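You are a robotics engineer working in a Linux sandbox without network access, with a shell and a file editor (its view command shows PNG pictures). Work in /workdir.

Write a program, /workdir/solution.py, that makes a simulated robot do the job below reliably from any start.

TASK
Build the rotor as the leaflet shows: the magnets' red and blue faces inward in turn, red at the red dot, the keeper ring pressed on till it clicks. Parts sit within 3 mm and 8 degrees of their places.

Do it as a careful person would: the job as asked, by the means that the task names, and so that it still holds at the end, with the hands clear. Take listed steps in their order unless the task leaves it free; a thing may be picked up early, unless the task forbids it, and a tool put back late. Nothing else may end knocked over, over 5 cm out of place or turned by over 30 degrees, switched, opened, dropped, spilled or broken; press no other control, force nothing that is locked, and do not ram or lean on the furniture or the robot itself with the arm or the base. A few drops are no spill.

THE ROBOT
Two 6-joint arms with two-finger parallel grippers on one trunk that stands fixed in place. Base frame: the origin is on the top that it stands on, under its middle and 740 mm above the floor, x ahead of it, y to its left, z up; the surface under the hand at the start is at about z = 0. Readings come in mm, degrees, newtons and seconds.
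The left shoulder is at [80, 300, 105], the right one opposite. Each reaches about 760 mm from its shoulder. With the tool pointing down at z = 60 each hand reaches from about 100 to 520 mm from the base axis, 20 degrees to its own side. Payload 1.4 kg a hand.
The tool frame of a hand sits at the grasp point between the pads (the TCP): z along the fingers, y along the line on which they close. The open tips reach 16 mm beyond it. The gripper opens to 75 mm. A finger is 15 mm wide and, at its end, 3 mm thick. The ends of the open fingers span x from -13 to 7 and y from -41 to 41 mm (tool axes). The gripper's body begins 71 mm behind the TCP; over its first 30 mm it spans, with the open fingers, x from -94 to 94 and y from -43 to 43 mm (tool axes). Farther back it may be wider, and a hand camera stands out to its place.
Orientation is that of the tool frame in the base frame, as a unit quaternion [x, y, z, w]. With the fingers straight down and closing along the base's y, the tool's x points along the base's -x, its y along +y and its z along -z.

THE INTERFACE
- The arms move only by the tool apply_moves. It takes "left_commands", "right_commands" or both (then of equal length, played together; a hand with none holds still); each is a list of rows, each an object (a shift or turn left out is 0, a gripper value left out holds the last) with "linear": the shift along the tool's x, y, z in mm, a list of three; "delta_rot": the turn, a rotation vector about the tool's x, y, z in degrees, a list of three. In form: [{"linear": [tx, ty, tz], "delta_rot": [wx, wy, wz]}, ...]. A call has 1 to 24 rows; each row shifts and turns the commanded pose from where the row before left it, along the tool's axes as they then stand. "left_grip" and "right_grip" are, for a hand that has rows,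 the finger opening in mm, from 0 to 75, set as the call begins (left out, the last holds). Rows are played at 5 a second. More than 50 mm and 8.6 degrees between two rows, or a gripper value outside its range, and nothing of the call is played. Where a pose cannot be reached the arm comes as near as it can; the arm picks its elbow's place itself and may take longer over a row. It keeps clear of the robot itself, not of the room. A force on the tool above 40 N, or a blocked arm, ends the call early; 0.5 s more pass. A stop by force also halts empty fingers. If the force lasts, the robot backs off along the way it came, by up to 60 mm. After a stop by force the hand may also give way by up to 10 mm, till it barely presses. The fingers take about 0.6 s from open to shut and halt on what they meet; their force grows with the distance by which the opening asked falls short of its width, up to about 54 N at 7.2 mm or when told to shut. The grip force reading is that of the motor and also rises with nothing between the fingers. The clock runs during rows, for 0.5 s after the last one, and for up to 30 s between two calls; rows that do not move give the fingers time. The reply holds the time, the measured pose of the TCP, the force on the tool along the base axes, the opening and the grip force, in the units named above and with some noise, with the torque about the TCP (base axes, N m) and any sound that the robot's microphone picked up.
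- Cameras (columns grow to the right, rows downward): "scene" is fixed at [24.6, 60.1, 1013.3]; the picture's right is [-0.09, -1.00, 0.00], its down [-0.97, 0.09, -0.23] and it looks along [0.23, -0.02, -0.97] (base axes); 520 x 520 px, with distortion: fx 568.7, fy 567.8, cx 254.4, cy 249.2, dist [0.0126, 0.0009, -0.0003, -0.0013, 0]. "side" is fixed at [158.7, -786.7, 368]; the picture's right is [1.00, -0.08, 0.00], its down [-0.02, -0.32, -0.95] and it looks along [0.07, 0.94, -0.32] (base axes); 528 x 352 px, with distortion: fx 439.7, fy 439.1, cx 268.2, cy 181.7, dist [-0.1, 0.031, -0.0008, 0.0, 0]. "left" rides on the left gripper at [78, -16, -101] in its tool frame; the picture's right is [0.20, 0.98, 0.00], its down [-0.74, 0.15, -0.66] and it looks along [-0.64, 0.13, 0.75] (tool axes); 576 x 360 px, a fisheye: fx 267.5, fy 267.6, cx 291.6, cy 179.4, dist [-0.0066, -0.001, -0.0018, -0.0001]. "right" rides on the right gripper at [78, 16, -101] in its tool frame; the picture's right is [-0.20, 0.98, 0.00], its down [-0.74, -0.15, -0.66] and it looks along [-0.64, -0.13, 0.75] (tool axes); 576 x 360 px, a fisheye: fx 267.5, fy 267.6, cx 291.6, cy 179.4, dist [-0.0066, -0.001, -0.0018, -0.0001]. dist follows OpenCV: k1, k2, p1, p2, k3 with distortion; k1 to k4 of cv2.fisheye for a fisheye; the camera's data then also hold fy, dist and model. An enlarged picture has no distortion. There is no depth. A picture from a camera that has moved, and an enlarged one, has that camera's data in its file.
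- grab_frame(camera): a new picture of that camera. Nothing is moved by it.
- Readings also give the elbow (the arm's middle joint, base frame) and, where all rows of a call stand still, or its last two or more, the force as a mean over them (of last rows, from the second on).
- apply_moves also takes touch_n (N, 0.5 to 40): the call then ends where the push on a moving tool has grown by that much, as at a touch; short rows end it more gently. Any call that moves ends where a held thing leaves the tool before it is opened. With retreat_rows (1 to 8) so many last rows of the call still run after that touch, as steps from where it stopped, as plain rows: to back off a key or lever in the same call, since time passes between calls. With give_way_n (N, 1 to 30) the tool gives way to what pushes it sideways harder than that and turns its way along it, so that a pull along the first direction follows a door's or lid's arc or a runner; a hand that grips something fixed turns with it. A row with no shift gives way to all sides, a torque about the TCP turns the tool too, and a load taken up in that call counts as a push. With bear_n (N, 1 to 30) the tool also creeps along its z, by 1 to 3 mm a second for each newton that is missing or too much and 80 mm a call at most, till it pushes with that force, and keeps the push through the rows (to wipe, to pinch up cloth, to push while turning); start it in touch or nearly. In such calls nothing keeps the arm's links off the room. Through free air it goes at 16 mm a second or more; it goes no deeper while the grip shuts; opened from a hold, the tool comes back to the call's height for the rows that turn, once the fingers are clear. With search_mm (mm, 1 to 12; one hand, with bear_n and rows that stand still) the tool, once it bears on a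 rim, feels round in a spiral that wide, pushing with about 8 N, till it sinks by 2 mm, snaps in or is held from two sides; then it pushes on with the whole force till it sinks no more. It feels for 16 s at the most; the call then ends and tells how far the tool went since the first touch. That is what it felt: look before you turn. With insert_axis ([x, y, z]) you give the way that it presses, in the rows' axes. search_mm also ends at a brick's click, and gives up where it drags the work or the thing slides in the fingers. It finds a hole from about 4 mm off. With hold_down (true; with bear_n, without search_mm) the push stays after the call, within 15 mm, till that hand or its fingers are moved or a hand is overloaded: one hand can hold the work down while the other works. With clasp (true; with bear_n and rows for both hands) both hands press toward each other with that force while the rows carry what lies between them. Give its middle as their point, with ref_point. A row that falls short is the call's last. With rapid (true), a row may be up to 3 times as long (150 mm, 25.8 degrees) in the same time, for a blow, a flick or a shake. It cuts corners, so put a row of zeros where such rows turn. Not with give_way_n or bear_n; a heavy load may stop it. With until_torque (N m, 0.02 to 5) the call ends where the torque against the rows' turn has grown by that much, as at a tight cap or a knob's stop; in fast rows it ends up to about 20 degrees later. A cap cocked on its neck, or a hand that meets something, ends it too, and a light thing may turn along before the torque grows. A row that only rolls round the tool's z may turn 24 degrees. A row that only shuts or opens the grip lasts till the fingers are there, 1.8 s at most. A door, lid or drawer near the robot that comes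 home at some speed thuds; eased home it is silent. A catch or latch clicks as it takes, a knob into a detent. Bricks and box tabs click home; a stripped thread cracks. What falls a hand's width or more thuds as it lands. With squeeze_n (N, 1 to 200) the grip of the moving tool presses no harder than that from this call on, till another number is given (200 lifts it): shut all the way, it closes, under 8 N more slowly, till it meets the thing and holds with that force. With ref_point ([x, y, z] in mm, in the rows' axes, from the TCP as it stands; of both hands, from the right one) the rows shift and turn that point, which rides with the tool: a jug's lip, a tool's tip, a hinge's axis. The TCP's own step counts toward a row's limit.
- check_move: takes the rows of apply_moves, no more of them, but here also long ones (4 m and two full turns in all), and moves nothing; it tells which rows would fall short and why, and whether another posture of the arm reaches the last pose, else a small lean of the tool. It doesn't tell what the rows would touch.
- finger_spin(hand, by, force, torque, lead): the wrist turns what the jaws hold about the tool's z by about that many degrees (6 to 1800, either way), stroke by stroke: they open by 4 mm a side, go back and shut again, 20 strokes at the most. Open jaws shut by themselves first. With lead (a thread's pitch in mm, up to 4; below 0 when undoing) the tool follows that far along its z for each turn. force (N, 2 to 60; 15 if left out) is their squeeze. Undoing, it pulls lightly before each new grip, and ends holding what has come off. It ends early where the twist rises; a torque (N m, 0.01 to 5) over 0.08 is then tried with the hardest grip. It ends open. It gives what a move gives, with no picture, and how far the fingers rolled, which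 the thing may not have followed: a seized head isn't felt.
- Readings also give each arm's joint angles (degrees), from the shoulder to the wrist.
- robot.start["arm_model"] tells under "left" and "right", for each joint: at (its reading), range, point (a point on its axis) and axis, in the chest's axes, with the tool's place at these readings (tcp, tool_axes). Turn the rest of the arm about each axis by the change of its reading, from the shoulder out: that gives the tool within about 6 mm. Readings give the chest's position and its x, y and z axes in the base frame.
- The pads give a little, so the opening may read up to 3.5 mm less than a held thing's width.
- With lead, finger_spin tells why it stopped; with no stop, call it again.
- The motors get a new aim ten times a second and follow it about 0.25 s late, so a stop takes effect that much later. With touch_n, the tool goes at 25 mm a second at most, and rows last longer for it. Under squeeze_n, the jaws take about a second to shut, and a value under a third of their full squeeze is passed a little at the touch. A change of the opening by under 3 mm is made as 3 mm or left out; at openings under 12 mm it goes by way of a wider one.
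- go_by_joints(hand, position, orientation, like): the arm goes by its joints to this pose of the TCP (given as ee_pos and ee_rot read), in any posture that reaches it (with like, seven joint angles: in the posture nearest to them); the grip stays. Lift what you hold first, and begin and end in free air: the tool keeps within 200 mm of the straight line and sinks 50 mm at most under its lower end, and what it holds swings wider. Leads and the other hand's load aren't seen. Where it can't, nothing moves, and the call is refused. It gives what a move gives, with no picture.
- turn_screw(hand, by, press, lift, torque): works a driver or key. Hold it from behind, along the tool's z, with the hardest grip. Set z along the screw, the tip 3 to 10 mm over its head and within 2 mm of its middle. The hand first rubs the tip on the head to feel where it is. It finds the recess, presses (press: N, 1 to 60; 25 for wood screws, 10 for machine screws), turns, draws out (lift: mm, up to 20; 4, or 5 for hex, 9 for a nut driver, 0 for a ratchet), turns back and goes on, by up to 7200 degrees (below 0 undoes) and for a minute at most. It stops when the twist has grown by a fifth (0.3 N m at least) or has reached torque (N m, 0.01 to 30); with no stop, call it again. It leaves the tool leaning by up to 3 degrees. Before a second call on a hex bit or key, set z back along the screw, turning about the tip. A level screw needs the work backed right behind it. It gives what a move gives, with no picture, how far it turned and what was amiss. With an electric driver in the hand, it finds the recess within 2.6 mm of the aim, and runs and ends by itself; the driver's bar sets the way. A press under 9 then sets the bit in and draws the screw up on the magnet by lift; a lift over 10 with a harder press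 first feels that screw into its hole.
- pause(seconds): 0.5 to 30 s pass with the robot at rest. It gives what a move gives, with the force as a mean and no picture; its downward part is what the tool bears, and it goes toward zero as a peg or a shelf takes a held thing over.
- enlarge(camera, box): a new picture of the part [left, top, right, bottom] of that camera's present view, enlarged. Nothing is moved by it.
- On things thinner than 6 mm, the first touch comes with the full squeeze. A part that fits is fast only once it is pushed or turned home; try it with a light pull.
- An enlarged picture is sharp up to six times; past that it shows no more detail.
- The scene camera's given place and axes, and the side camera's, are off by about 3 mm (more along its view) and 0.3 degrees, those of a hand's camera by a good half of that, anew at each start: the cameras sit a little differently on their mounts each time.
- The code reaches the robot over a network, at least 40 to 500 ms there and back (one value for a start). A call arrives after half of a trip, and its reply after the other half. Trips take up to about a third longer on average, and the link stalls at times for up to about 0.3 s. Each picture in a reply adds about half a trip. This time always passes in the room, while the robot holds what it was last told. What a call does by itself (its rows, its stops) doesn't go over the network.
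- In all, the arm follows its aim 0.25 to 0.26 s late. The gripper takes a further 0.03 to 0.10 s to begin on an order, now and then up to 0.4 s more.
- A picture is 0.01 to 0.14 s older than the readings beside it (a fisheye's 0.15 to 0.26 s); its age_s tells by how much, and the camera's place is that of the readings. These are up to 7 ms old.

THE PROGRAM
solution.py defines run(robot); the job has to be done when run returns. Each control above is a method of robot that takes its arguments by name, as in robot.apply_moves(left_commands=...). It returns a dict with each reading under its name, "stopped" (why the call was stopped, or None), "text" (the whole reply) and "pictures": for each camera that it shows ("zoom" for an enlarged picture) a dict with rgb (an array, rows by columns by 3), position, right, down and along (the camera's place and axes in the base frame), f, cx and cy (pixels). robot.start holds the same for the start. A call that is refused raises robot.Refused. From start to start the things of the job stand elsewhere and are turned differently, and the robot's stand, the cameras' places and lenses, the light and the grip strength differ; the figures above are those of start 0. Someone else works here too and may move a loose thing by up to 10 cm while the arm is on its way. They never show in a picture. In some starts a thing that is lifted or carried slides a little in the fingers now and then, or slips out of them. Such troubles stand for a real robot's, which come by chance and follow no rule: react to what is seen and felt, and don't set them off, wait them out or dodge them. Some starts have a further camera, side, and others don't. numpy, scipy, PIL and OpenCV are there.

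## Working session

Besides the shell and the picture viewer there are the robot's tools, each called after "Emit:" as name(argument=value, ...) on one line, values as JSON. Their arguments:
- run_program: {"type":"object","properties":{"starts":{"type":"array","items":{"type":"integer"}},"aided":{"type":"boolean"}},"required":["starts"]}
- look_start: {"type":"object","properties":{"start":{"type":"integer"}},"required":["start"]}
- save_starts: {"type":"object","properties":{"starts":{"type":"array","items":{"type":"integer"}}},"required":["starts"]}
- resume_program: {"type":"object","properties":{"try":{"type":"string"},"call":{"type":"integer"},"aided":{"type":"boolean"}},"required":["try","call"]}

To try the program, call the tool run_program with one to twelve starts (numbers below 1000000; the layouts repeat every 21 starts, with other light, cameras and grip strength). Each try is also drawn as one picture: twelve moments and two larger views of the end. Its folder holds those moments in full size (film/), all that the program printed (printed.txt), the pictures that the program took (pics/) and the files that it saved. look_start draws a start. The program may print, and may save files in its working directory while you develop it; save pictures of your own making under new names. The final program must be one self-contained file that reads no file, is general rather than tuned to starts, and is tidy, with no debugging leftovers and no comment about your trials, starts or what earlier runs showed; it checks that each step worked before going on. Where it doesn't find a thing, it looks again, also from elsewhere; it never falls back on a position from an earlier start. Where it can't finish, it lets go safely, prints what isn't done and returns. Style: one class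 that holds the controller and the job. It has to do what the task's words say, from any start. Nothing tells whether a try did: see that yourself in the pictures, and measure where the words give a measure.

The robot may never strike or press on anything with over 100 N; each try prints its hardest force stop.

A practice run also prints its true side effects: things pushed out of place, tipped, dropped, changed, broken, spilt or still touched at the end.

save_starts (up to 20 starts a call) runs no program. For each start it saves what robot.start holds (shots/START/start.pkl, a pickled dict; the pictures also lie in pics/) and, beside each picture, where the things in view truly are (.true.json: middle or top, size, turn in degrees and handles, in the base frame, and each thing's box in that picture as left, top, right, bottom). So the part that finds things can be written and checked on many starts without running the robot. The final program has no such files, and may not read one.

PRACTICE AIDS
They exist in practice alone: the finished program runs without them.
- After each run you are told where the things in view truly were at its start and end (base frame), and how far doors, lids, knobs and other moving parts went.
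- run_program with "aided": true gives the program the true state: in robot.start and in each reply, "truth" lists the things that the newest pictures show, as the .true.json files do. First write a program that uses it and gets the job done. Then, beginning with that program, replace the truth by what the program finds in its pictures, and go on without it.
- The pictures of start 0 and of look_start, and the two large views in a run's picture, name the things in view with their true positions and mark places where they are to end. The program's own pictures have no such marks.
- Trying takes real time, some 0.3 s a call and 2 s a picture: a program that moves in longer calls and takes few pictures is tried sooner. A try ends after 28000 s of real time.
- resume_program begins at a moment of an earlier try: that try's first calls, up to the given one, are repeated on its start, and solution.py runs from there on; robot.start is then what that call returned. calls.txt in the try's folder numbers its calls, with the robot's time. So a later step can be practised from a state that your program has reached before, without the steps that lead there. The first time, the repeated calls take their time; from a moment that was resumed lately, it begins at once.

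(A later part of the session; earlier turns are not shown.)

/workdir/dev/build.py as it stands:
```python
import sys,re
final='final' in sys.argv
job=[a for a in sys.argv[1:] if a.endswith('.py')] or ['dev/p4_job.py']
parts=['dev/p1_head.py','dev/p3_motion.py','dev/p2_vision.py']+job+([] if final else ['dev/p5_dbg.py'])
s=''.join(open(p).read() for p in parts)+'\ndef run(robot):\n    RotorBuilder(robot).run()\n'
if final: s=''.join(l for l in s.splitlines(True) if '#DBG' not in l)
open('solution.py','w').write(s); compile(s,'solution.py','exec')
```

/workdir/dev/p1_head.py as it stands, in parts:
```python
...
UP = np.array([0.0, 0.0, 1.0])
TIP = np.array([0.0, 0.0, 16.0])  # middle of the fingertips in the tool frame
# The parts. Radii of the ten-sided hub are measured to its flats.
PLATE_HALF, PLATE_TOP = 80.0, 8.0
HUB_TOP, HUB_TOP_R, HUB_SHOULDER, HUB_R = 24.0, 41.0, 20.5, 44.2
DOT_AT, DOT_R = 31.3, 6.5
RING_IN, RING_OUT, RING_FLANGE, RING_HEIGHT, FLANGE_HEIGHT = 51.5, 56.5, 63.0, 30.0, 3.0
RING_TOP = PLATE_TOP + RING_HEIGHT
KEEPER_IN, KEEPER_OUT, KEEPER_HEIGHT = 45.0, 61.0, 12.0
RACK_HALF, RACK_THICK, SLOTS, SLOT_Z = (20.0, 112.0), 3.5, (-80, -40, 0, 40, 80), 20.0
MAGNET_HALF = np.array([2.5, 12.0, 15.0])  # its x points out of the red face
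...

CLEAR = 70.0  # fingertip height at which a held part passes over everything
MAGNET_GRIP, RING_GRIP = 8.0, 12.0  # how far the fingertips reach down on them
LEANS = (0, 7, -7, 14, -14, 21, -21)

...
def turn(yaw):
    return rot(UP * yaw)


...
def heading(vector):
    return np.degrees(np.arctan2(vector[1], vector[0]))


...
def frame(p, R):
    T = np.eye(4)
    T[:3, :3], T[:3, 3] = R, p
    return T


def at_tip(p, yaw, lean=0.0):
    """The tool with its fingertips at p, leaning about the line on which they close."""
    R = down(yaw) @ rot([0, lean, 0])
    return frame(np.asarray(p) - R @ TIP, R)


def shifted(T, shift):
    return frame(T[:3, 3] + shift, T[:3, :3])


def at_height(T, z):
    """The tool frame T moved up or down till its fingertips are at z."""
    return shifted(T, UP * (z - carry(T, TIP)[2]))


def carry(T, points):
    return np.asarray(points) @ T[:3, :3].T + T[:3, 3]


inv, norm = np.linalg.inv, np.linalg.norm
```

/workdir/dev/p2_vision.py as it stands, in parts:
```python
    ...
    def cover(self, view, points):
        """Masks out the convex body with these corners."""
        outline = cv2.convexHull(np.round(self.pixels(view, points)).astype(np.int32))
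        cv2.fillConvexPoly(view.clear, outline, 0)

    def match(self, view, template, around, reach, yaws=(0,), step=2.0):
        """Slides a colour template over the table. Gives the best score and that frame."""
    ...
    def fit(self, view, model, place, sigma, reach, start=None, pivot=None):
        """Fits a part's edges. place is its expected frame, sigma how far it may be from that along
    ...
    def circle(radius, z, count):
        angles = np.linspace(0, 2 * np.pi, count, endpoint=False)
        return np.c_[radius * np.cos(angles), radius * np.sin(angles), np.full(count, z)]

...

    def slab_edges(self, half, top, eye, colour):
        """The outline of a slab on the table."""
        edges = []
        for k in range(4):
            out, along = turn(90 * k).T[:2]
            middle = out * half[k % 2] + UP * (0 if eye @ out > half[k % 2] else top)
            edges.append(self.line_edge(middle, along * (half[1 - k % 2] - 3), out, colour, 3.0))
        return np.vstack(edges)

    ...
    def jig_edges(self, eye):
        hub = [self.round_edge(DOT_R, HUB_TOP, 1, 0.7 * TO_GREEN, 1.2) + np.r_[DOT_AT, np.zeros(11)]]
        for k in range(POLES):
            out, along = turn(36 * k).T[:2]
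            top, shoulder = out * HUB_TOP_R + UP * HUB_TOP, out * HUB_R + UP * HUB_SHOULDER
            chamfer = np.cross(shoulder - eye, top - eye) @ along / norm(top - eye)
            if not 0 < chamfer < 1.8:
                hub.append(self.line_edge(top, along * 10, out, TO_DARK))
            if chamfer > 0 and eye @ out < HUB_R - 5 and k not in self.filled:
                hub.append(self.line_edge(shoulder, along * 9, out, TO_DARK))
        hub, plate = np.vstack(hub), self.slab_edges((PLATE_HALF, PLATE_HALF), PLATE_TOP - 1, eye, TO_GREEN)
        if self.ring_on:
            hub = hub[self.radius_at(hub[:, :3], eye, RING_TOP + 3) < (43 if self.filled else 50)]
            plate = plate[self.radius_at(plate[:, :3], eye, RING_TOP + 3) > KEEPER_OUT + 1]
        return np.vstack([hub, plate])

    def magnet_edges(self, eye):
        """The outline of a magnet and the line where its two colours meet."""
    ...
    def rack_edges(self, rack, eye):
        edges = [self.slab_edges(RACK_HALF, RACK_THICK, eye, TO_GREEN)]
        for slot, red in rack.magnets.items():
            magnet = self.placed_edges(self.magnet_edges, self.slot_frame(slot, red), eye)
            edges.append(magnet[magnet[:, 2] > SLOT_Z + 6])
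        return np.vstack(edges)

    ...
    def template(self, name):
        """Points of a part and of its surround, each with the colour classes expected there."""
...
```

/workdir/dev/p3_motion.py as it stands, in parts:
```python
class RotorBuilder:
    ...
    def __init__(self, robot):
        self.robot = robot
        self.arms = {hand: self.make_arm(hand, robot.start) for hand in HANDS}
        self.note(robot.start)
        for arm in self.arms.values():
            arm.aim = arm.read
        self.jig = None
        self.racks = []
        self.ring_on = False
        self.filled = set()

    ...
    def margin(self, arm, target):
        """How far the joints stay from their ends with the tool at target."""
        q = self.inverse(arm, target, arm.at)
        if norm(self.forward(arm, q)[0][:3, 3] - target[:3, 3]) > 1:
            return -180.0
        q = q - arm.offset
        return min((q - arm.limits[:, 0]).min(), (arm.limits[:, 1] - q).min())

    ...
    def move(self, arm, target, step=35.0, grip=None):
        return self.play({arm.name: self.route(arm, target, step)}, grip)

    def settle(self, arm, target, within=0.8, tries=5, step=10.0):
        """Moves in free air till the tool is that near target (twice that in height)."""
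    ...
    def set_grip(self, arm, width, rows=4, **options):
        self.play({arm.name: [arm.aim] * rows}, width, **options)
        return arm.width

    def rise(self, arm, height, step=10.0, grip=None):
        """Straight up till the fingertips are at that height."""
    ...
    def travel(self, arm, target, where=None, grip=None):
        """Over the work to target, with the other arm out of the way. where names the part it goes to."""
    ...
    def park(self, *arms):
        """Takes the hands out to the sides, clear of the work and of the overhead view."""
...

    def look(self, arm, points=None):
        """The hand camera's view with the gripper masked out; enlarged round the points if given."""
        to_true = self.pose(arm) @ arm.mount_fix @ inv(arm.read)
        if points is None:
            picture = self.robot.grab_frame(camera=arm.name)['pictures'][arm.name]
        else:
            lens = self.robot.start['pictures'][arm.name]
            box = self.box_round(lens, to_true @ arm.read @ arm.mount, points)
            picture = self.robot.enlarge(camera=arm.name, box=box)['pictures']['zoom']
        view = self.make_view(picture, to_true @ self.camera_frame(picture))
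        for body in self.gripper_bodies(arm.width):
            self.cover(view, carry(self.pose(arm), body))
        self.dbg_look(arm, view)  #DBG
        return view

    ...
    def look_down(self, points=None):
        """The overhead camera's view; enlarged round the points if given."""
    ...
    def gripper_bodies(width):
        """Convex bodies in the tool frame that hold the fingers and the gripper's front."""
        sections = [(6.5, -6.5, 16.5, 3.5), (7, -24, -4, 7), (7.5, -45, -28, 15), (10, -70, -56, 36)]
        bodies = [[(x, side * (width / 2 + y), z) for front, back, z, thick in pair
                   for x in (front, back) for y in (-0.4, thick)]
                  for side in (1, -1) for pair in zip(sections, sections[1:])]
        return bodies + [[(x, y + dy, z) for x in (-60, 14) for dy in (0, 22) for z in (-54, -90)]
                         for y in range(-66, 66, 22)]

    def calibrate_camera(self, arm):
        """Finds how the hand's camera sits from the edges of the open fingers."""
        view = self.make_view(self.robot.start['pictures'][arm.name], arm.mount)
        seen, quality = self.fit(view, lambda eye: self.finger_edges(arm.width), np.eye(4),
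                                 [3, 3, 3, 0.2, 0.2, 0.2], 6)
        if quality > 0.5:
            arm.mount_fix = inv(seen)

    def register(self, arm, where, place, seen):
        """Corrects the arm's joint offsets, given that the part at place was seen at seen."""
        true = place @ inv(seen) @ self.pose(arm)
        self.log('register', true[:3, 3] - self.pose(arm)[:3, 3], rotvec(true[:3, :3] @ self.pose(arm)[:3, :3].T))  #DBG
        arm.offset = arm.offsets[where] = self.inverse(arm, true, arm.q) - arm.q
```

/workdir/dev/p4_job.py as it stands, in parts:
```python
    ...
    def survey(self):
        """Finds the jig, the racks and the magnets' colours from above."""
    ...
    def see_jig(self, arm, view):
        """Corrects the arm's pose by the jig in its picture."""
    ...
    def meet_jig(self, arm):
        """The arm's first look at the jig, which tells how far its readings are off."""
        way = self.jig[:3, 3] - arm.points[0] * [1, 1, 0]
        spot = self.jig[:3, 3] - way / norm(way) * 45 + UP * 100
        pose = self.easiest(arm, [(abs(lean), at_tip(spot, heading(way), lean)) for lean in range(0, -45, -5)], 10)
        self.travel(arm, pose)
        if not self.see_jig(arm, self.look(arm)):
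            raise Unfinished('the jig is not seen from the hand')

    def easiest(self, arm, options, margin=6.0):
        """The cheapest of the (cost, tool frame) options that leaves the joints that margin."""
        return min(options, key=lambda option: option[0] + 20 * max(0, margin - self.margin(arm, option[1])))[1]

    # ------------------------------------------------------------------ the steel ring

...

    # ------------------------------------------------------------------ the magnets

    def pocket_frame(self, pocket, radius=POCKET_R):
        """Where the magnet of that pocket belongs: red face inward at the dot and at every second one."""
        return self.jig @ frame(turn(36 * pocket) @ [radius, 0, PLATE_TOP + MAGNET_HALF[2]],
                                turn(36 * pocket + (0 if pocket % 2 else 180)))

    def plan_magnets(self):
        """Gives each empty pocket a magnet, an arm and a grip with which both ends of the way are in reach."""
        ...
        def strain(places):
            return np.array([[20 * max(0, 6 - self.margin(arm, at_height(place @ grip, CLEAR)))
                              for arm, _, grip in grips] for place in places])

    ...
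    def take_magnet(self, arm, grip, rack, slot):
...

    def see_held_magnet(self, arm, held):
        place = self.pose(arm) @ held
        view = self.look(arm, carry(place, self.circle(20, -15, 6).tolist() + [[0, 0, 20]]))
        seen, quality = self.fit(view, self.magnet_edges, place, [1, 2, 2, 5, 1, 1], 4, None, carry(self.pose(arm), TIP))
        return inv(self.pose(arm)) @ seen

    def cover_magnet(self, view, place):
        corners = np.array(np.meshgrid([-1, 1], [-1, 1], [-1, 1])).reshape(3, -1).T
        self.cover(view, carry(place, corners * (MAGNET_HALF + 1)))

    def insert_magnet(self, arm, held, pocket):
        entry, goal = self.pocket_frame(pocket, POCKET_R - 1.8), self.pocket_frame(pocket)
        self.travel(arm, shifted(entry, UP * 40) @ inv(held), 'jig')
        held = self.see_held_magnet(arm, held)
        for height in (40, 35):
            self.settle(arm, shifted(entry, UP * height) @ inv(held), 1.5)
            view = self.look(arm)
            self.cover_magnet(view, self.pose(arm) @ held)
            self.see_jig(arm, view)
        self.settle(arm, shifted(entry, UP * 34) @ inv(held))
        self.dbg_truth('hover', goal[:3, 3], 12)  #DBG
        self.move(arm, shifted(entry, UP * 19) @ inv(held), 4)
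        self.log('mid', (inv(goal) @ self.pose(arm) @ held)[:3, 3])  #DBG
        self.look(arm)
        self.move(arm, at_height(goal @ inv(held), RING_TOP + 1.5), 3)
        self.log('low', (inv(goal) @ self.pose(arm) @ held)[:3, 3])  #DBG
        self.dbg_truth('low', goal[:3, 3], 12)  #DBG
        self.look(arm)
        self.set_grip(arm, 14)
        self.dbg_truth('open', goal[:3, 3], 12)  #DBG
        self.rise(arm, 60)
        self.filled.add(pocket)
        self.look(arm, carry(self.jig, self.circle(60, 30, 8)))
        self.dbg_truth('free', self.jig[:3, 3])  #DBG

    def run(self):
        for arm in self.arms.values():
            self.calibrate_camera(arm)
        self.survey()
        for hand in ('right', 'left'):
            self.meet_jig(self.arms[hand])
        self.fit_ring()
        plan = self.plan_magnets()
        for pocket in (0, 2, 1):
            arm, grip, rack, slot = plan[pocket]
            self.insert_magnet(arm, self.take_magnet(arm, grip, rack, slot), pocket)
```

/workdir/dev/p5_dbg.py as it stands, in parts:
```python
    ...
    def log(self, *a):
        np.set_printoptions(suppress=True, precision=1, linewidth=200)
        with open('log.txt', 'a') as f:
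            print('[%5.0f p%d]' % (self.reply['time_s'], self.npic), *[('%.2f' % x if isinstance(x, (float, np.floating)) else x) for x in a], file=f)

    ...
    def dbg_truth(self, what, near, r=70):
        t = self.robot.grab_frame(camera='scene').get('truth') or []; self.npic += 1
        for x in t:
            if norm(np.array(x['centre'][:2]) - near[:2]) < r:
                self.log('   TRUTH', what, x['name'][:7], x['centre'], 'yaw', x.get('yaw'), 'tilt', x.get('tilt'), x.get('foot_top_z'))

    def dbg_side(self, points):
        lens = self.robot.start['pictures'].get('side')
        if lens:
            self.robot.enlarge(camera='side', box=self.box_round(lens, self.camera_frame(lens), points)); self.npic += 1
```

View /workdir/dev/m.png

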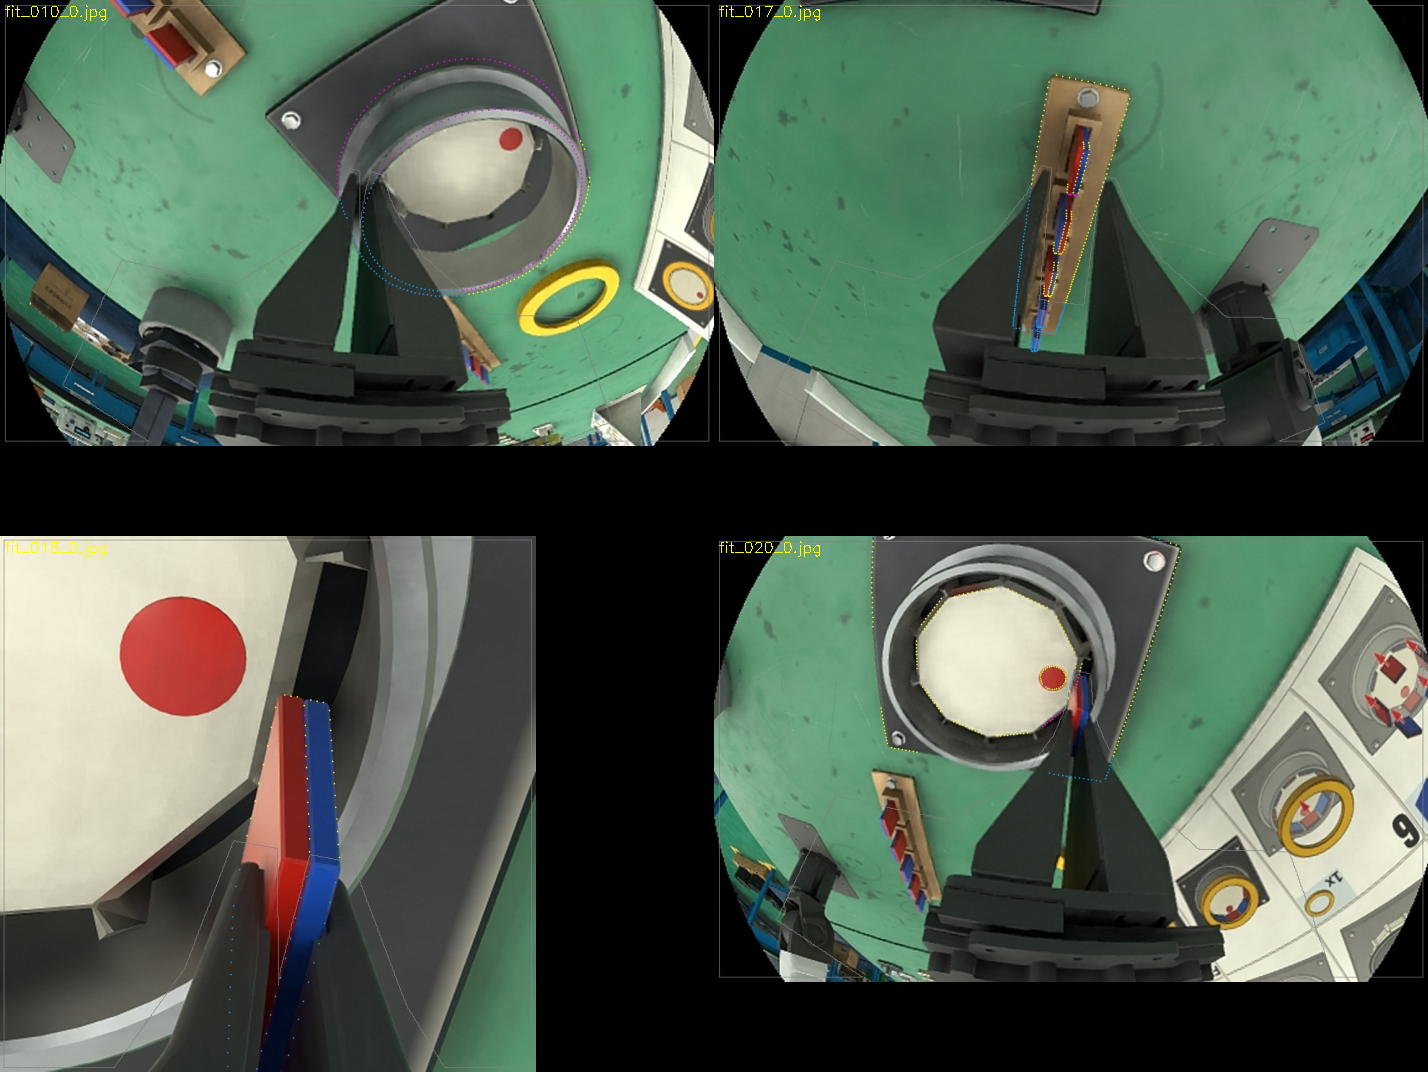

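```bash
cd /workdir; python3 - <<'E'
p='dev/p1_head.py'; s=open(p).read()
s=s.replace("PLATE_HALF, PLATE_TOP = 80.0, 8.0","PLATE_HALF, PLATE_TOP = 80.0, 10.0")
s=s.replace("HUB_TOP, HUB_TOP_R, HUB_SHOULDER, HUB_R = 24.0, 41.0, 20.5, 44.2","HUB_TOP, HUB_TOP_R, HUB_SHOULDER, HUB_R = 26.0, 41.0, 22.5, 44.2")
s=s.replace("CLEAR = 70.0","CLEAR = 72.0")
s=s.replace("MAGNET_GRIP, RING_GRIP = 8.0, 12.0  # how far the fingertips reach down on them\n","""MAGNET_GRIP = 7.5  # how far the fingertips reach down on it
RING = SimpleNamespace(name='ring', radius=54.0, height=RING_HEIGHT, wall=5.0, grip=11.0)
KEEPER = SimpleNamespace(name='keeper', radius=53.0, height=KEEPER_HEIGHT, wall=16.0, grip=5.0)
""")
open(p,'w').write(s)
p='dev/p2_vision.py'; s=open(p).read()
s=s.replace("def slab_edges(self, half, top, eye, colour):","def slab_edges(self, half, foot, top, eye, colour):")
s=s.replace("UP * (0 if eye @ out > half[k % 2] else top)","UP * (foot if eye @ out > half[k % 2] else top)")
s=s.replace("(PLATE_HALF, PLATE_HALF), PLATE_TOP - 1, eye","(PLATE_HALF, PLATE_HALF), 1.5, PLATE_TOP - 1, eye")
s=s.replace("self.slab_edges(RACK_HALF, RACK_THICK, eye","self.slab_edges(RACK_HALF, 0, RACK_THICK, eye")
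open(p,'w').write(s)
p='dev/p3_motion.py'; s=open(p).read()
s=s.replace("        self.robot = robot\n","        self.robot = robot\n        self.robot = Counted(robot)  #DBG\n        if RESUME: return self.dbg_load()  #DBG\n        self.lenses = robot.start['pictures']\n")
s=s.replace("self.robot.start['pictures']","self.lenses")
s=s.replace('''    def look(self, arm, points=None):
        """The hand camera's view with the gripper masked out; enlarged round the points if given."""''','''    def look(self, arm, points=None, masked=True):
        """The hand camera's view with the gripper masked out; enlarged round the points if given."""''')
s=s.replace("        for body in self.gripper_bodies(arm.width):","        for body in self.gripper_bodies(arm.width) if masked else ():")
s=s.replace("sections = [(6.5, -6.5, 16.5, 3.5), (7, -24, -4, 7), (7.5, -45, -28, 15), (10, -70, -56, 36)]","sections = [(6.2, -6.2, 16.3, 3.3), (6.5, -24, -4, 6.8), (7, -45, -28, 15), (10, -70, -56, 36)]")
open(p,'w').write(s)
p='dev/p5_dbg.py'; s=open(p).read()
s=s.replace("self.robot.start['pictures']","self.lenses")
s+='''    def dbg_save(self, name):
        d = {k: v for k, v in self.__dict__.items() if k not in ('robot',)}
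        d['lenses'] = {k: dict(v, rgb=np.zeros(v['rgb'].shape[:2], bool)) for k, v in self.lenses.items()}
        d['reply'] = {k: v for k, v in self.reply.items() if k not in ('pictures', 'truth')}
        pickle.dump(d, open('state_%s_%d.pkl' % (name, self.robot.n), 'wb'))
        self.log('STATE', name, self.robot.n)

    def dbg_load(self):
        import base64, zlib
        self.__dict__.update(pickle.loads(zlib.decompress(base64.b64decode(RESUME)))); self.npic = 0


class Counted:
    def __init__(self, robot):
        self.r, self.n, self.start, self.Refused = robot, 0, robot.start, robot.Refused

    def __getattr__(self, name):
        def call(**k):
            self.n += 1
            return getattr(self.r, name)(**k)
        return call

RESUME = None
'''
open(p,'w').write(s)
p='dev/build.py'; s=open(p).read()
s=s.replace("if final:","""for a in sys.argv[1:]:
    if a.endswith('.pkl'):
        import base64,zlib
        s=s.replace('RESUME = None','RESUME = %r'%base64.b64encode(zlib.compress(open(a,'rb').read())))
if final:""")
s=s.replace("parts=[","if 'dev/p4_job.py' not in job and 'only' not in sys.argv: job=['dev/p4_job.py']+job\nparts=[")
open(p,'w').write(s)

p='dev/p4_job.py'; s=open(p).read()
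a=s.index("    # ------------------------------------------------------------------ the steel ring"); b=s.index("    # ------------------------------------------------------------------ the magnets")
s=s[:a]+'''    # ------------------------------------------------------------------ the steel ring and the keeper

    def strain(self, arm, pose, margin=6.0):
        """A cost for the joints coming nearer to their ends than margin."""
        return 20 * max(0, margin - self.margin(arm, pose))

    def round_model(self, part):
        return self.ring_edges if part is RING else self.keeper_edges

    def crowding(self, spot):
        """A cost for fingers at that spot being near a rack or the jig."""
        gaps = [norm(np.maximum(abs(carry(inv(place), spot)[:2]) - half, 0))
                for place, half in [(self.jig, PLATE_HALF)] + [(rack.place, RACK_HALF) for rack in self.racks]]
        return 2 * max(0, 45 - min(gaps))

    def plan_round(self, part, centre):
        """The arm and the grip on the part's wall, and where on its round that grip lies at the start and on the jig."""
        options = []
        for arm in self.arms.values():
            for yaw in (90, -90):
                for lean in LEANS[:5]:
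                    grip = at_tip([part.radius, 0, part.height - part.grip], yaw, lean)
                    cost, bearings = lean ** 2 / 10, []
                    for spot in (centre, self.jig[:3, 3]):
                        ways = []
                        for aside in (0, 30, -30, 60, -60, 90, -90):
                            bearing = heading(arm.points[0] - spot) + aside
                            pose = at_height(frame(spot, turn(bearing)) @ grip, CLEAR)
                            ways.append((abs(aside) / 15 + self.strain(arm, pose)
                                         + (self.crowding(pose[:3, 3]) if spot is centre else 0), bearing))
                            if ways[-1][0] == 0:
                                break
                        cost, bearings = cost + min(ways)[0], bearings + [min(ways)[1]]
                    options.append((cost + norm((arm.points[0] - centre)[:2]) / 100, arm, grip, bearings))
        self.log('plan', part.name, [(o[0], o[1].name, o[3]) for o in [min(options, key=lambda option: option[0])]])  #DBG
        return min(options, key=lambda option: option[0])[1:]

    def take_round(self, part):
        """Lifts the ring or the keeper by its wall. Gives the arm, the part's frame in the tool and its yaw on the jig."""
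        self.park(*self.arms.values())
        score, place = self.match(self.look_down(), self.template(part.name), (350, 0), 520)
        self.log(part.name, score, place[:3, 3])  #DBG
        arm, grip, (bearing, yaw) = self.plan_round(part, place[:3, 3])
        place = frame(place[:3, 3], turn(bearing))
        self.travel(arm, at_height(place @ grip, CLEAR), grip=part.wall + 30)
        for z in (CLEAR, part.height + 16):
            self.settle(arm, at_height(place @ grip, z), 2.5)
            view = self.look(arm)
            score, start = self.match(view, self.template(part.name), place[:2, 3], 40, [bearing])
            seen, quality = self.fit(view, self.round_model(part), start, [5, 5, 4, 0.7, 0.7, 0.01], 4)
            place = frame(seen[:3, 3] * [1, 1, 0], turn(bearing))
            self.register(arm, part.name, place, seen)
        self.settle(arm, at_height(place @ grip, part.height + 10), 1.2)
        self.move(arm, place @ grip, 5)
        self.set_grip(arm, 0, 6)
        held = inv(self.pose(arm)) @ place
        self.rise(arm, CLEAR, 6)
        self.settle(arm, at_height(place @ grip, CLEAR), 2.5)
        seen, quality = self.fit(self.look(arm), self.round_model(part), self.pose(arm) @ held, [2, 2, 2, 3, 3, 0.01], 5,
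                                 None, carry(self.pose(arm), TIP))
        self.dbg_truth('lifted', place[:3, 3], 30)  #DBG
        return arm, inv(self.pose(arm)) @ seen, yaw

    def fit_ring(self):
        arm, held, yaw = self.take_round(RING)
        goal = frame(self.jig[:3, 3] + UP * PLATE_TOP, turn(yaw))
        self.travel(arm, shifted(goal, UP * 40) @ inv(held), 'jig')
        for height in (40, 24):
            self.settle(arm, shifted(goal, UP * height) @ inv(held), 2)
            view = self.look(arm)
            self.cover_round(view, RING, self.pose(arm) @ held)
            self.see_jig(arm, view)
        self.settle(arm, shifted(goal, UP * 22) @ inv(held))
        self.dbg_truth('ring hover', self.jig[:3, 3])  #DBG
        self.move(arm, shifted(goal, UP * -3) @ inv(held), 4)
        self.log('ring at', (inv(goal) @ self.pose(arm) @ held)[:3, 3])  #DBG
        arm.bias[:] = 0
        self.move(arm, goal @ inv(held), 4)
        self.set_grip(arm, 20)
        self.rise(arm, CLEAR)
        self.ring_on = True
        self.see_jig(arm, self.look(arm))
        self.dbg_truth('ring free', self.jig[:3, 3])  #DBG

    def cover_round(self, view, part, place):
        inner = part.radius - part.wall / 2 - 1
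        outer = part.radius + part.wall / 2 + 1
        foot = RING_FLANGE + 1 if part is RING else outer
        section = [[inner, 0, 0], [inner, 0, part.height + 1], [outer, 0, part.height + 1], [foot, 0, 3], [foot, 0, 0]]
        for k in range(24):
            self.cover(view, carry(place, np.vstack([section @ turn(15 * j) for j in (k, k + 1)])))

    def lay_keeper(self):
        arm, held, yaw = self.take_round(KEEPER)
        goal = frame(self.jig[:3, 3] + UP * RING_TOP, turn(yaw))
        self.travel(arm, shifted(goal, UP * 22) @ inv(held), 'jig')
        for height in (22, 7):
            self.settle(arm, shifted(goal, UP * height) @ inv(held), 2)
            view = self.look(arm)
            seen, quality = self.fit(view, self.keeper_edges, self.pose(arm) @ held, [2, 2, 2, 3, 3, 0.01], 5,
                                     None, carry(self.pose(arm), TIP))
            held = inv(self.pose(arm)) @ seen
            self.cover_round(view, KEEPER, seen)
            self.see_jig(arm, view)
        self.settle(arm, shifted(goal, UP * 5) @ inv(held))
        self.dbg_truth('keeper hover', self.jig[:3, 3], 20)  #DBG
        self.carried = arm.name, held, goal  #DBG
        self.dbg_save('hover')  #DBG
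        for z in (-4, -8, -14):
            self.move(arm, shifted(goal, UP * z) @ inv(held), 2)
            self.log('keeper at', (inv(goal) @ self.pose(arm) @ held)[:3, 3])  #DBG
            self.dbg_truth('keeper low', self.jig[:3, 3], 20)  #DBG
        self.dbg_side(carry(self.jig, self.circle(70, 40, 8)))  #DBG
        self.move(arm, self.pose(arm), 4)
        self.set_grip(arm, 30)
        self.rise(arm, CLEAR)
        self.look(arm)
        self.dbg_truth('keeper free', self.jig[:3, 3], 20)  #DBG
        self.dbg_save('laid')  #DBG

'''+s[b:]
s=s.replace("[[20 * max(0, 6 - self.margin(arm, at_height(place @ grip, CLEAR)))\n                              for arm, _, grip in grips]","[[self.strain(arm, at_height(place @ grip, CLEAR)) for arm, _, grip in grips]\n                            ")
s=s.replace('''        pose = self.easiest(arm, [(abs(lean), at_tip(spot, heading(way), lean)) for lean in range(0, -45, -5)], 10)
        self.travel(arm, pose)''','''        lean = min(range(0, -45, -5), key=lambda lean: self.strain(arm, at_tip(spot, heading(way), lean), 10) - lean)
        self.travel(arm, at_tip(spot, heading(way), lean))''')
a=s.index("    def easiest("); b=s.index("    # ------------------------------------------------------------------ the steel ring")
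s=s[:a]+s[b:]
a=s.index("    def see_held_magnet("); b=s.index("    def cover_magnet(")
s=s[:a]+'''    def see_held_magnet(self, arm, held):
        def edges(eye):
            rows = self.magnet_edges(eye)
            points, camera = carry(held, rows[:, :3]), arm.mount[:3, 3]
            at_fingers = points + (camera - points) * ((7 - points[:, :1]) / (camera[0] - points[:, :1]))
            return rows[(points[:, 0] > 7) | (at_fingers[:, 2] > TIP[2] + 1)]

        place = self.pose(arm) @ held
        view = self.look(arm, carry(place, np.vstack([self.circle(18, z, 6) for z in (-15, 15)])), masked=False)
        seen, quality = self.fit(view, edges, place, [1, 2, 2, 5, 1, 1], 4, None, carry(self.pose(arm), TIP))
        return inv(self.pose(arm)) @ seen

    def see_pocket(self, arm, pocket):
        """How far the pocket's magnet stands above its seat; None if it isn't seen there."""
        def edges(eye):
            rows = self.magnet_edges(eye)
            return rows[rows[:, 2] > MAGNET_HALF[2] - 5]

        place = self.pocket_frame(pocket)
        view = self.look(arm, carry(place, self.circle(30, 15, 6)))
        seen, quality = self.fit(view, edges, place, [1, 0.5, 5, 0.5, 0.5, 0.5], 4)
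        return seen[2, 3] - place[2, 3] if quality > 0.5 else None

'''+s[b:]
a=s.index("        self.dbg_truth('hover'"); 
s=s[:a]+'''        self.move(arm, shifted(entry, UP * 19) @ inv(held), 4)
        self.log('mid', (inv(goal) @ self.pose(arm) @ held)[:3, 3])  #DBG
        self.move(arm, at_height(goal @ inv(held), RING_TOP + 1.5), 3)
        self.log('low', (inv(goal) @ self.pose(arm) @ held)[:3, 3])  #DBG
        self.set_grip(arm, 14)
        self.rise(arm, 62, grip=30)
        self.filled.add(pocket)
        self.see_jig(arm, self.look(arm))
        self.log('proud', self.see_pocket(arm, pocket))  #DBG
        self.dbg_truth('free', goal[:3, 3], 15)  #DBG

    def run(self):
        for arm in self.arms.values():
            self.calibrate_camera(arm)
        self.survey()
        for hand in ('right', 'left'):
            self.meet_jig(self.arms[hand])
        self.fit_ring()
        plan = self.plan_magnets()
        for pocket in (0, 2, 4, 6, 8, 1, 3, 5, 7, 9):
            arm, grip, rack, slot = plan[pocket]
            self.insert_magnet(arm, self.take_magnet(arm, grip, rack, slot), pocket)
        self.dbg_save('keeper')  #DBG
        self.lay_keeper()
'''
open(p,'w').write(s)
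E
python3 dev/build.py; cat > dev/lg.sh <<'E'
#!/bin/bash
# usage: lg.sh run pattern
grep -E "$2" runs/$1/log.txt | cut -c1-${3:-190} | sed 's/  */ /g'
E
chmod +x dev/lg.sh
```

```text
(no output)
```

Emit:
run_program(starts=[0], aided=true)

```text
start 0: the program ran to its end; ended at 608 s after 364 calls; force stops 0; side effects: none; picture: runs/012_start0/film.png
truly, at the start (base frame, mm): steel rotor ring middle [379.0, 299.0, 15.0], turned 144.0 degrees; rotor magnet middle [235.0, 335.0, 20.0], turned -90.0 degrees; rotor magnet middle [235.0, 295.0, 20.0], turned -90.0 degrees; rotor magnet middle [235.0, 255.0, 20.0], turned 90.0 degrees; rotor magnet middle [235.0, 215.0, 20.0], turned -90.0 degrees; rotor magnet middle [235.0, 175.0, 20.0], turned 90.0 degrees; rotor magnet middle [235.0, -115.0, 20.0], turned 90.0 degrees; rotor magnet middle [235.0, -155.0, 20.0], turned 90.0 degrees; rotor magnet middle [235.0, -195.0, 20.0], turned -90.0 degrees; rotor magnet middle [235.0, -235.0, 20.0], turned 90.0 degrees; rotor magnet middle [235.0, -275.0, 20.0], turned -90.0 degrees; keeper ring middle [363.0, -204.0, 6.0], turned 174.0 degrees; leaflet middle [576.0, -59.0, 133.0], turned -98.0 degrees
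truly, at the end (base frame, mm): steel rotor ring middle [365.0, 297.0, 15.0], turned 140.0 degrees; rotor magnet middle [334.0, -15.0, 25.0], turned -162.0 degrees; rotor magnet middle [305.0, 78.0, 25.0], turned -162.0 degrees; rotor magnet middle [335.0, 75.0, 25.0], turned -18.0 degrees; rotor magnet middle [358.0, 57.0, 25.0], turned 125.0 degrees; rotor magnet middle [367.0, 30.0, 25.0], turned -90.0 degrees; rotor magnet middle [359.0, 2.0, 25.0], turned 54.0 degrees; rotor magnet middle [282.0, 58.0, 25.0], turned 53.0 degrees; rotor magnet middle [306.0, -15.0, 25.0], turned -18.0 degrees; rotor magnet middle [282.0, 3.0, 25.0], turned 126.0 degrees; rotor magnet middle [273.0, 30.0, 25.0], turned -90.0 degrees; keeper ring middle [342.0, -212.0, 6.0], turned 173.0 degrees; leaflet middle [576.0, -59.0, 133.0], turned -98.0 degrees
```

```bash
cd /workdir; awk '/ring 0/,/ring free/' runs/012_start0/log.txt | cut -c1-170 | sed 's/  */ /g' | head -32; dev/lg.sh 012_start0 "plan keeper|STATE|lifted"
```

```text
[ 26 p7] ring 0.91 [386. 302. 0.]
[ 26 p7] plan ring [(np.float64(3.2590613679401614), 'left', [np.float64(-179.64838870660833), np.float64(134.53455651576505)])]
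[ 34 p7] mv l 22 tip [331. 300.6 70.4] tilt [-0.6 0.2] yaw -89.7 w 35.10 F [0.3, 0.5, 1.1] 
[ 34 p7] settle 0 [-0.9 -0.9 -1.6] bias [0. 0. 0. 0. 0. 0.]
[ 34 p8] fit [-1.2 0.8 -0.9 -0.4 -0.2 -0. ] q 0.79 n 256
[ 34 p8] register [-0.3 0.6 0.7] [-0.4 -0.2 0. ]
[ 36 p8] mv l 4 tip [323.2 301.6 44.3] tilt [0.2 0.5] yaw -89.7 w 35.10 F [-1.1, -0.7, 0.4] 
[ 36 p8] settle 1 [-1.9 0.7 -1.7] bias [-0. -0.1 -0.1 -0. -0.1 -0. ]
[ 36 p9] fit [ 0.1 1.4 0.2 -0.1 -0.1 -0. ] q 0.76 n 247
[ 36 p9] register [-0.1 0.1 -0.3] [-0.1 -0.1 0. ]
[ 38 p9] mv l 2 tip [323.4 302. 38.3] tilt [0. 0.5] yaw -89.5 w 35.10 F [-2.0, 0.5, 0.7] 
[ 40 p9] mv l 2 tip [325.6 301.2 41.3] tilt [ 0. -0.2] yaw -89.8 w 35.10 F [-1.0, 0.7, -2.9] 
[ 40 p9] settle 2 [ 0.4 -0.2 1.3] bias [ 0. -0.1 -0.2 -0.1 -0.1 0. ]
[ 42 p9] mv l 6 tip [325.4 301.9 18.5] tilt [-0.1 -0. ] yaw -89.5 w 35.10 F [0.4, -0.4, 0.9] 
[ 44 p9] mv l 6 tip [325.9 302.3 17.6] tilt [ 0. -0.] yaw -89.2 w 6.30 F [-0.5, -1.1, 1.6] 
[ 47 p9] mv l 11 tip [326.2 301.2 68.6] tilt [-0.3 -0.2] yaw -89.4 w 0.00 F [-0.1, 0.1, -2.3] stopped in row 10 (left hand): the held thing left the tool; the comman
[ 48 p9] settle 0 [ 1.5 -0.4 -3.8] bias [ 0. -0.1 -0.2 -0.1 -0.1 0. ]
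[ 48 p10] fit [ 0.1 0.1 0.1 -0.2 0.4 -0. ] q 0.02 n 207
[ 48 p11] TRUTH lifted steel r [365.0, 297.0, 15.0] yaw 140.00 tilt 0 [0.0, 30.0]
[ 52 p11] mv l 9 tip [286.5 68.3 66.4] tilt [-0.1 0.8] yaw -135.1 w 0.00 F [-1.8, 3.0, -0.2] 
[ 53 p11] mv l 2 tip [288.7 70.4 67.1] tilt [0. 0.4] yaw -134.8 w 0.00 F [0.7, -1.2, -0.4] 
[ 53 p11] settle 1 [ 0.9 0.5 -0.4] bias [ 0.1 -0.1 -0.2 -0. -0. 0.1]
[ 53 p12] fit [ 0.1 -1.6 1.2 0.3 0. 0.2] q 1.00 n 217
[ 53 p12] register [-0.1 1.6 -1.2] [-0.3 -0. -0.2]
[ 55 p12] mv l 3 tip [287.2 68.3 50.9] tilt [0.1 0.3] yaw -135.0 w 0.00 F [-0.1, 1.4, 0.5] 
[ 55 p12] settle 1 [-0.6 -1.6 -0.6] bias [-0. -0.1 -0.2 0. -0. -0. ]
[ 55 p13] fit [-0.9 -1.5 -0.1 -0.2 0.1 -0.2] q 0.97 n 199
[ 55 p13] register [0.9 1.5 0.1] [ 0.2 -0.1 0.2]
[ 55 p13] settle 0 [ 0.2 -0.1 1.5] bias [-0. -0.1 -0.2 0. -0. -0. ]
[ 59 p14] mv l 8 tip [288.3 69.8 25. ] tilt [0. 0.4] yaw -134.9 w 0.00 F [-0.3, 0.2, 1.0] 
[ 59 p14] ring at [-0.4 -0.3 -2.4]
[ 60 p14] mv l 2 tip [286. 71.5 27.3] tilt [0.7 0.7] yaw -135.1 w 0.00 F [1.9, -2.2, -2.1] 
[ 48 p11] TRUTH lifted steel r [365.0, 297.0, 15.0] yaw 140.00 tilt 0 [0.0, 30.0]
[ 545 p96] STATE keeper 326
[ 556 p97] plan keeper [(np.float64(3.225188521621643), 'right', [np.float64(-162.68306755082824), np.float64(-128.58545931459687)])]
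[ 592 p104] STATE hover 352
[ 606 p110] STATE laid 364
```

```bash
cd /workdir; awk '/plan keeper/,/STATE hover/' runs/012_start0/log.txt | cut -c1-260 | sed 's/  */ /g' | sed -n '10,22p'; dev/lg.sh 012_start0 "left the tool" 400;  dev/lg.sh 012_start0 "proud|free rot|low \["
```

```text
[ 568 p99] mv r 2 tip [ 320.8 -217.6 20.8] tilt [-0.4 0.3] yaw -73.0 w 45.90 F [-0.4, -0.3, 1.5] 
[ 569 p99] mv r 2 tip [ 320.9 -216.6 23.1] tilt [-0. -0.2] yaw -72.5 w 45.90 F [1.5, -0.1, -1.4] 
[ 569 p99] settle 2 [ 0.5 -0.2 1.1] bias [ 0.7 -0.8 -0.6 0.1 0.7 0.3]
[ 571 p99] mv r 5 tip [ 320.2 -217. 6.4] tilt [-0.2 0.4] yaw -72.7 w 45.90 F [-0.5, -1.4, 0.4] 
[ 574 p99] mv r 6 tip [ 320.8 -217. 5.9] tilt [-0.3 0.3] yaw -73.2 w 15.60 F [-0.2, -0.4, 1.1] 
[ 578 p99] mv r 13 tip [ 320.5 -217.5 73.1] tilt [-0.2 0. ] yaw -73.2 w 0.00 F [-0.6, -0.2, 0.1] stopped in row 13 (right hand): the held thing left the tool; the commanded pose is now the measured one
[ 579 p99] settle 0 [-0.4 -0.5 1.7] bias [ 0.7 -0.8 -0.6 0.1 0.7 0.3]
[ 579 p100] fit [ 0.1 -0.2 0. 0. 0.1 0. ] q 0.02 n 236
[ 582 p101] mv r 7 tip [289.5 -6. 72.7] tilt [ 0.3 -0.4] yaw -38.7 w 0.00 F [-2.3, -2.3, -1.0] 
[ 584 p101] mv r 2 tip [292.5 -8.5 71.6] tilt [-0.2 -0.8] yaw -38.6 w 0.00 F [-0.3, 0.0, 0.0] 
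[ 585 p101] mv r 2 tip [291.5 -9. 71.4] tilt [-0.3 -0.5] yaw -38.7 w 0.00 F [-0.4, -0.1, 0.8] 
[ 586 p101] mv r 2 tip [292.9 -8.5 70.1] tilt [-0.1 -0.4] yaw -38.9 w 0.00 F [0.3, -0.1, 0.8] 
[ 588 p101] mv r 2 tip [292.5 -9.6 68.6] tilt [-0.4 -0.2] yaw -39.0 w 0.00 F [-0.3, 0.3, 1.3] 
[ 47 p9] mv l 11 tip [326.2 301.2 68.6] tilt [-0.3 -0.2] yaw -89.4 w 0.00 F [-0.1, 0.1, -2.3] stopped in row 10 (left hand): the held thing left the tool; the commanded pose is now the measured one
[ 578 p99] mv r 13 tip [ 320.5 -217.5 73.1] tilt [-0.2 0. ] yaw -73.2 w 0.00 F [-0.6, -0.2, 0.1] stopped in row 13 (right hand): the held thing left the tool; the commanded pose is now the measured one
[ 107 p21] low [-0.6 -0.2 8.9]
[ 111 p23] proud 1.00
[ 111 p24] TRUTH free rotor m [367.0, 30.0, 25.0] yaw -90.00 tilt 0 [10.0, 40.0]
[ 154 p29] low [-1.5 0.6 9. ]
[ 157 p31] proud 0.81
[ 157 p32] TRUTH free rotor m [335.0, 75.0, 25.0] yaw -18.00 tilt 0 [10.0, 40.0]
[ 201 p37] low [-1.2 -0.1 12.7]
[ 204 p39] proud 0.61
[ 204 p40] TRUTH free rotor m [282.0, 58.0, 25.0] yaw 53.00 tilt 0 [10.0, 40.0]
[ 238 p45] low [-0.6 0. 11.6]
[ 241 p47] proud None
[ 241 p48] TRUTH free rotor m [281.0, 1.0, 25.0] yaw 125.00 tilt 0 [10.0, 40.0]
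[ 293 p53] low [-1. 0.3 10.6]
[ 296 p55] proud 1.33
[ 296 p56] TRUTH free rotor m [334.0, -15.0, 25.0] yaw -162.00 tilt 0 [10.0, 40.0]
[ 342 p61] low [-0.4 -0.8 10.6]
[ 345 p63] proud 1.24
[ 345 p64] TRUTH free rotor m [358.0, 57.0, 25.0] yaw 125.00 tilt 0 [10.0, 40.0]
[ 384 p69] low [ 3. 2.1 10. ]
[ 388 p71] proud None
[ 388 p72] TRUTH free rotor m [305.0, 78.0, 25.0] yaw -162.00 tilt 0 [10.0, 40.0]
[ 438 p77] low [ 1.8 -1.2 9.1]
[ 441 p79] proud 0.76
[ 441 p80] TRUTH free rotor m [273.0, 30.0, 25.0] yaw -90.00 tilt 0 [10.0, 40.0]
[ 486 p85] low [-0.9 0.1 13.1]
[ 489 p87] proud 1.27
[ 489 p88] TRUTH free rotor m [306.0, -15.0, 25.0] yaw -18.00 tilt 0 [10.0, 40.0]
[ 541 p93] low [ 0.3 -1.1 7.6]
[ 545 p95] proud 0.59
[ 545 p96] TRUTH free rotor m [359.0, 2.0, 25.0] yaw 54.00 tilt 0 [10.0, 40.0]
```

View /workdir/runs/012_start0/film.png

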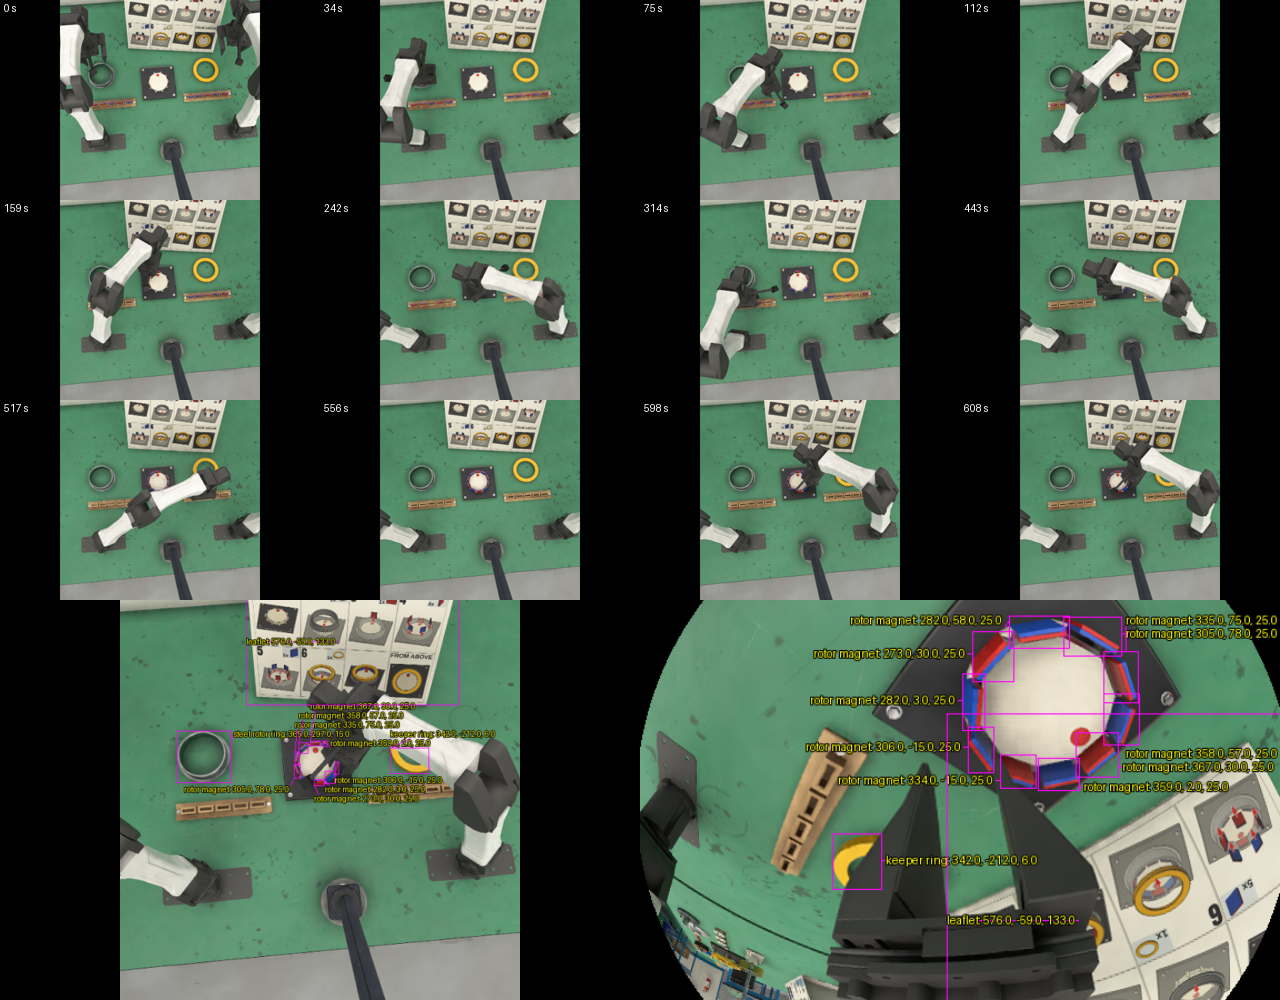

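```bash
cd /workdir; cat > dev/x2.py <<'E'

    def run(self):
        for arm in self.arms.values():
            self.calibrate_camera(arm)
        self.survey()
        for hand in ('right', 'left'):
            self.meet_jig(self.arms[hand])
        for part, depths in ((RING, (22, 17, 13, 11)), (KEEPER, (10.5, 8, 6))):
            self.park(*self.arms.values())
            score, place = self.match(self.look_down(), self.template(part.name), (350, 0), 520)
            for depth in depths:
                part.grip = depth
                arm, grip, (bearing, yaw) = self.plan_round(part, place[:3, 3])
                place = frame(place[:3, 3], turn(bearing))
                self.travel(arm, at_height(place @ grip, CLEAR), grip=part.wall + 30)
                for z in (CLEAR, part.height + 16):
                    self.settle(arm, at_height(place @ grip, z), 2.5)
                    view = self.look(arm)
                    score, start = self.match(view, self.template(part.name), place[:2, 3], 40, [bearing])
                    seen, quality = self.fit(view, self.round_model(part), start, [5, 5, 4, 0.7, 0.7, 0.01], 4)
                    place = frame(seen[:3, 3] * [1, 1, 0], turn(bearing))
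                    self.register(arm, part.name, place, seen)
                self.settle(arm, at_height(place @ grip, part.height + 10), 1.2)
                self.move(arm, shifted(place @ grip, UP), 5)
                self.set_grip(arm, 0, 6)
                z0 = carry(self.pose(arm), TIP)[2]
                self.log('EXP', part.name, 'depth', part.height - z0, 'w', arm.width, 'gf', self.reply[arm.name + '_gripper_force'])
                for dz in (12, 24, 36):
                    ok = self.move(arm, at_height(place @ grip, z0 + dz), 6)
                    self.log('EXP  up', carry(self.pose(arm), TIP)[2] - z0, 'w', arm.width, 'gf', self.reply[arm.name + '_gripper_force'], self.reply[arm.name + '_wrist_force'], ok)
                    self.dbg_truth('EXP', place[:3, 3], 30)
                    if not ok: break
                self.dbg_side(carry(place, self.circle(70, 30, 8)))
                self.look(arm, carry(self.pose(arm), [[0, -25, 10], [0, 25, 10]]))
                self.move(arm, at_height(place @ grip, z0), 6)
                self.set_grip(arm, part.wall + 20)
                self.rise(arm, CLEAR)
E
python3 dev/build.py dev/x2.py
```

```text
(no output)
```

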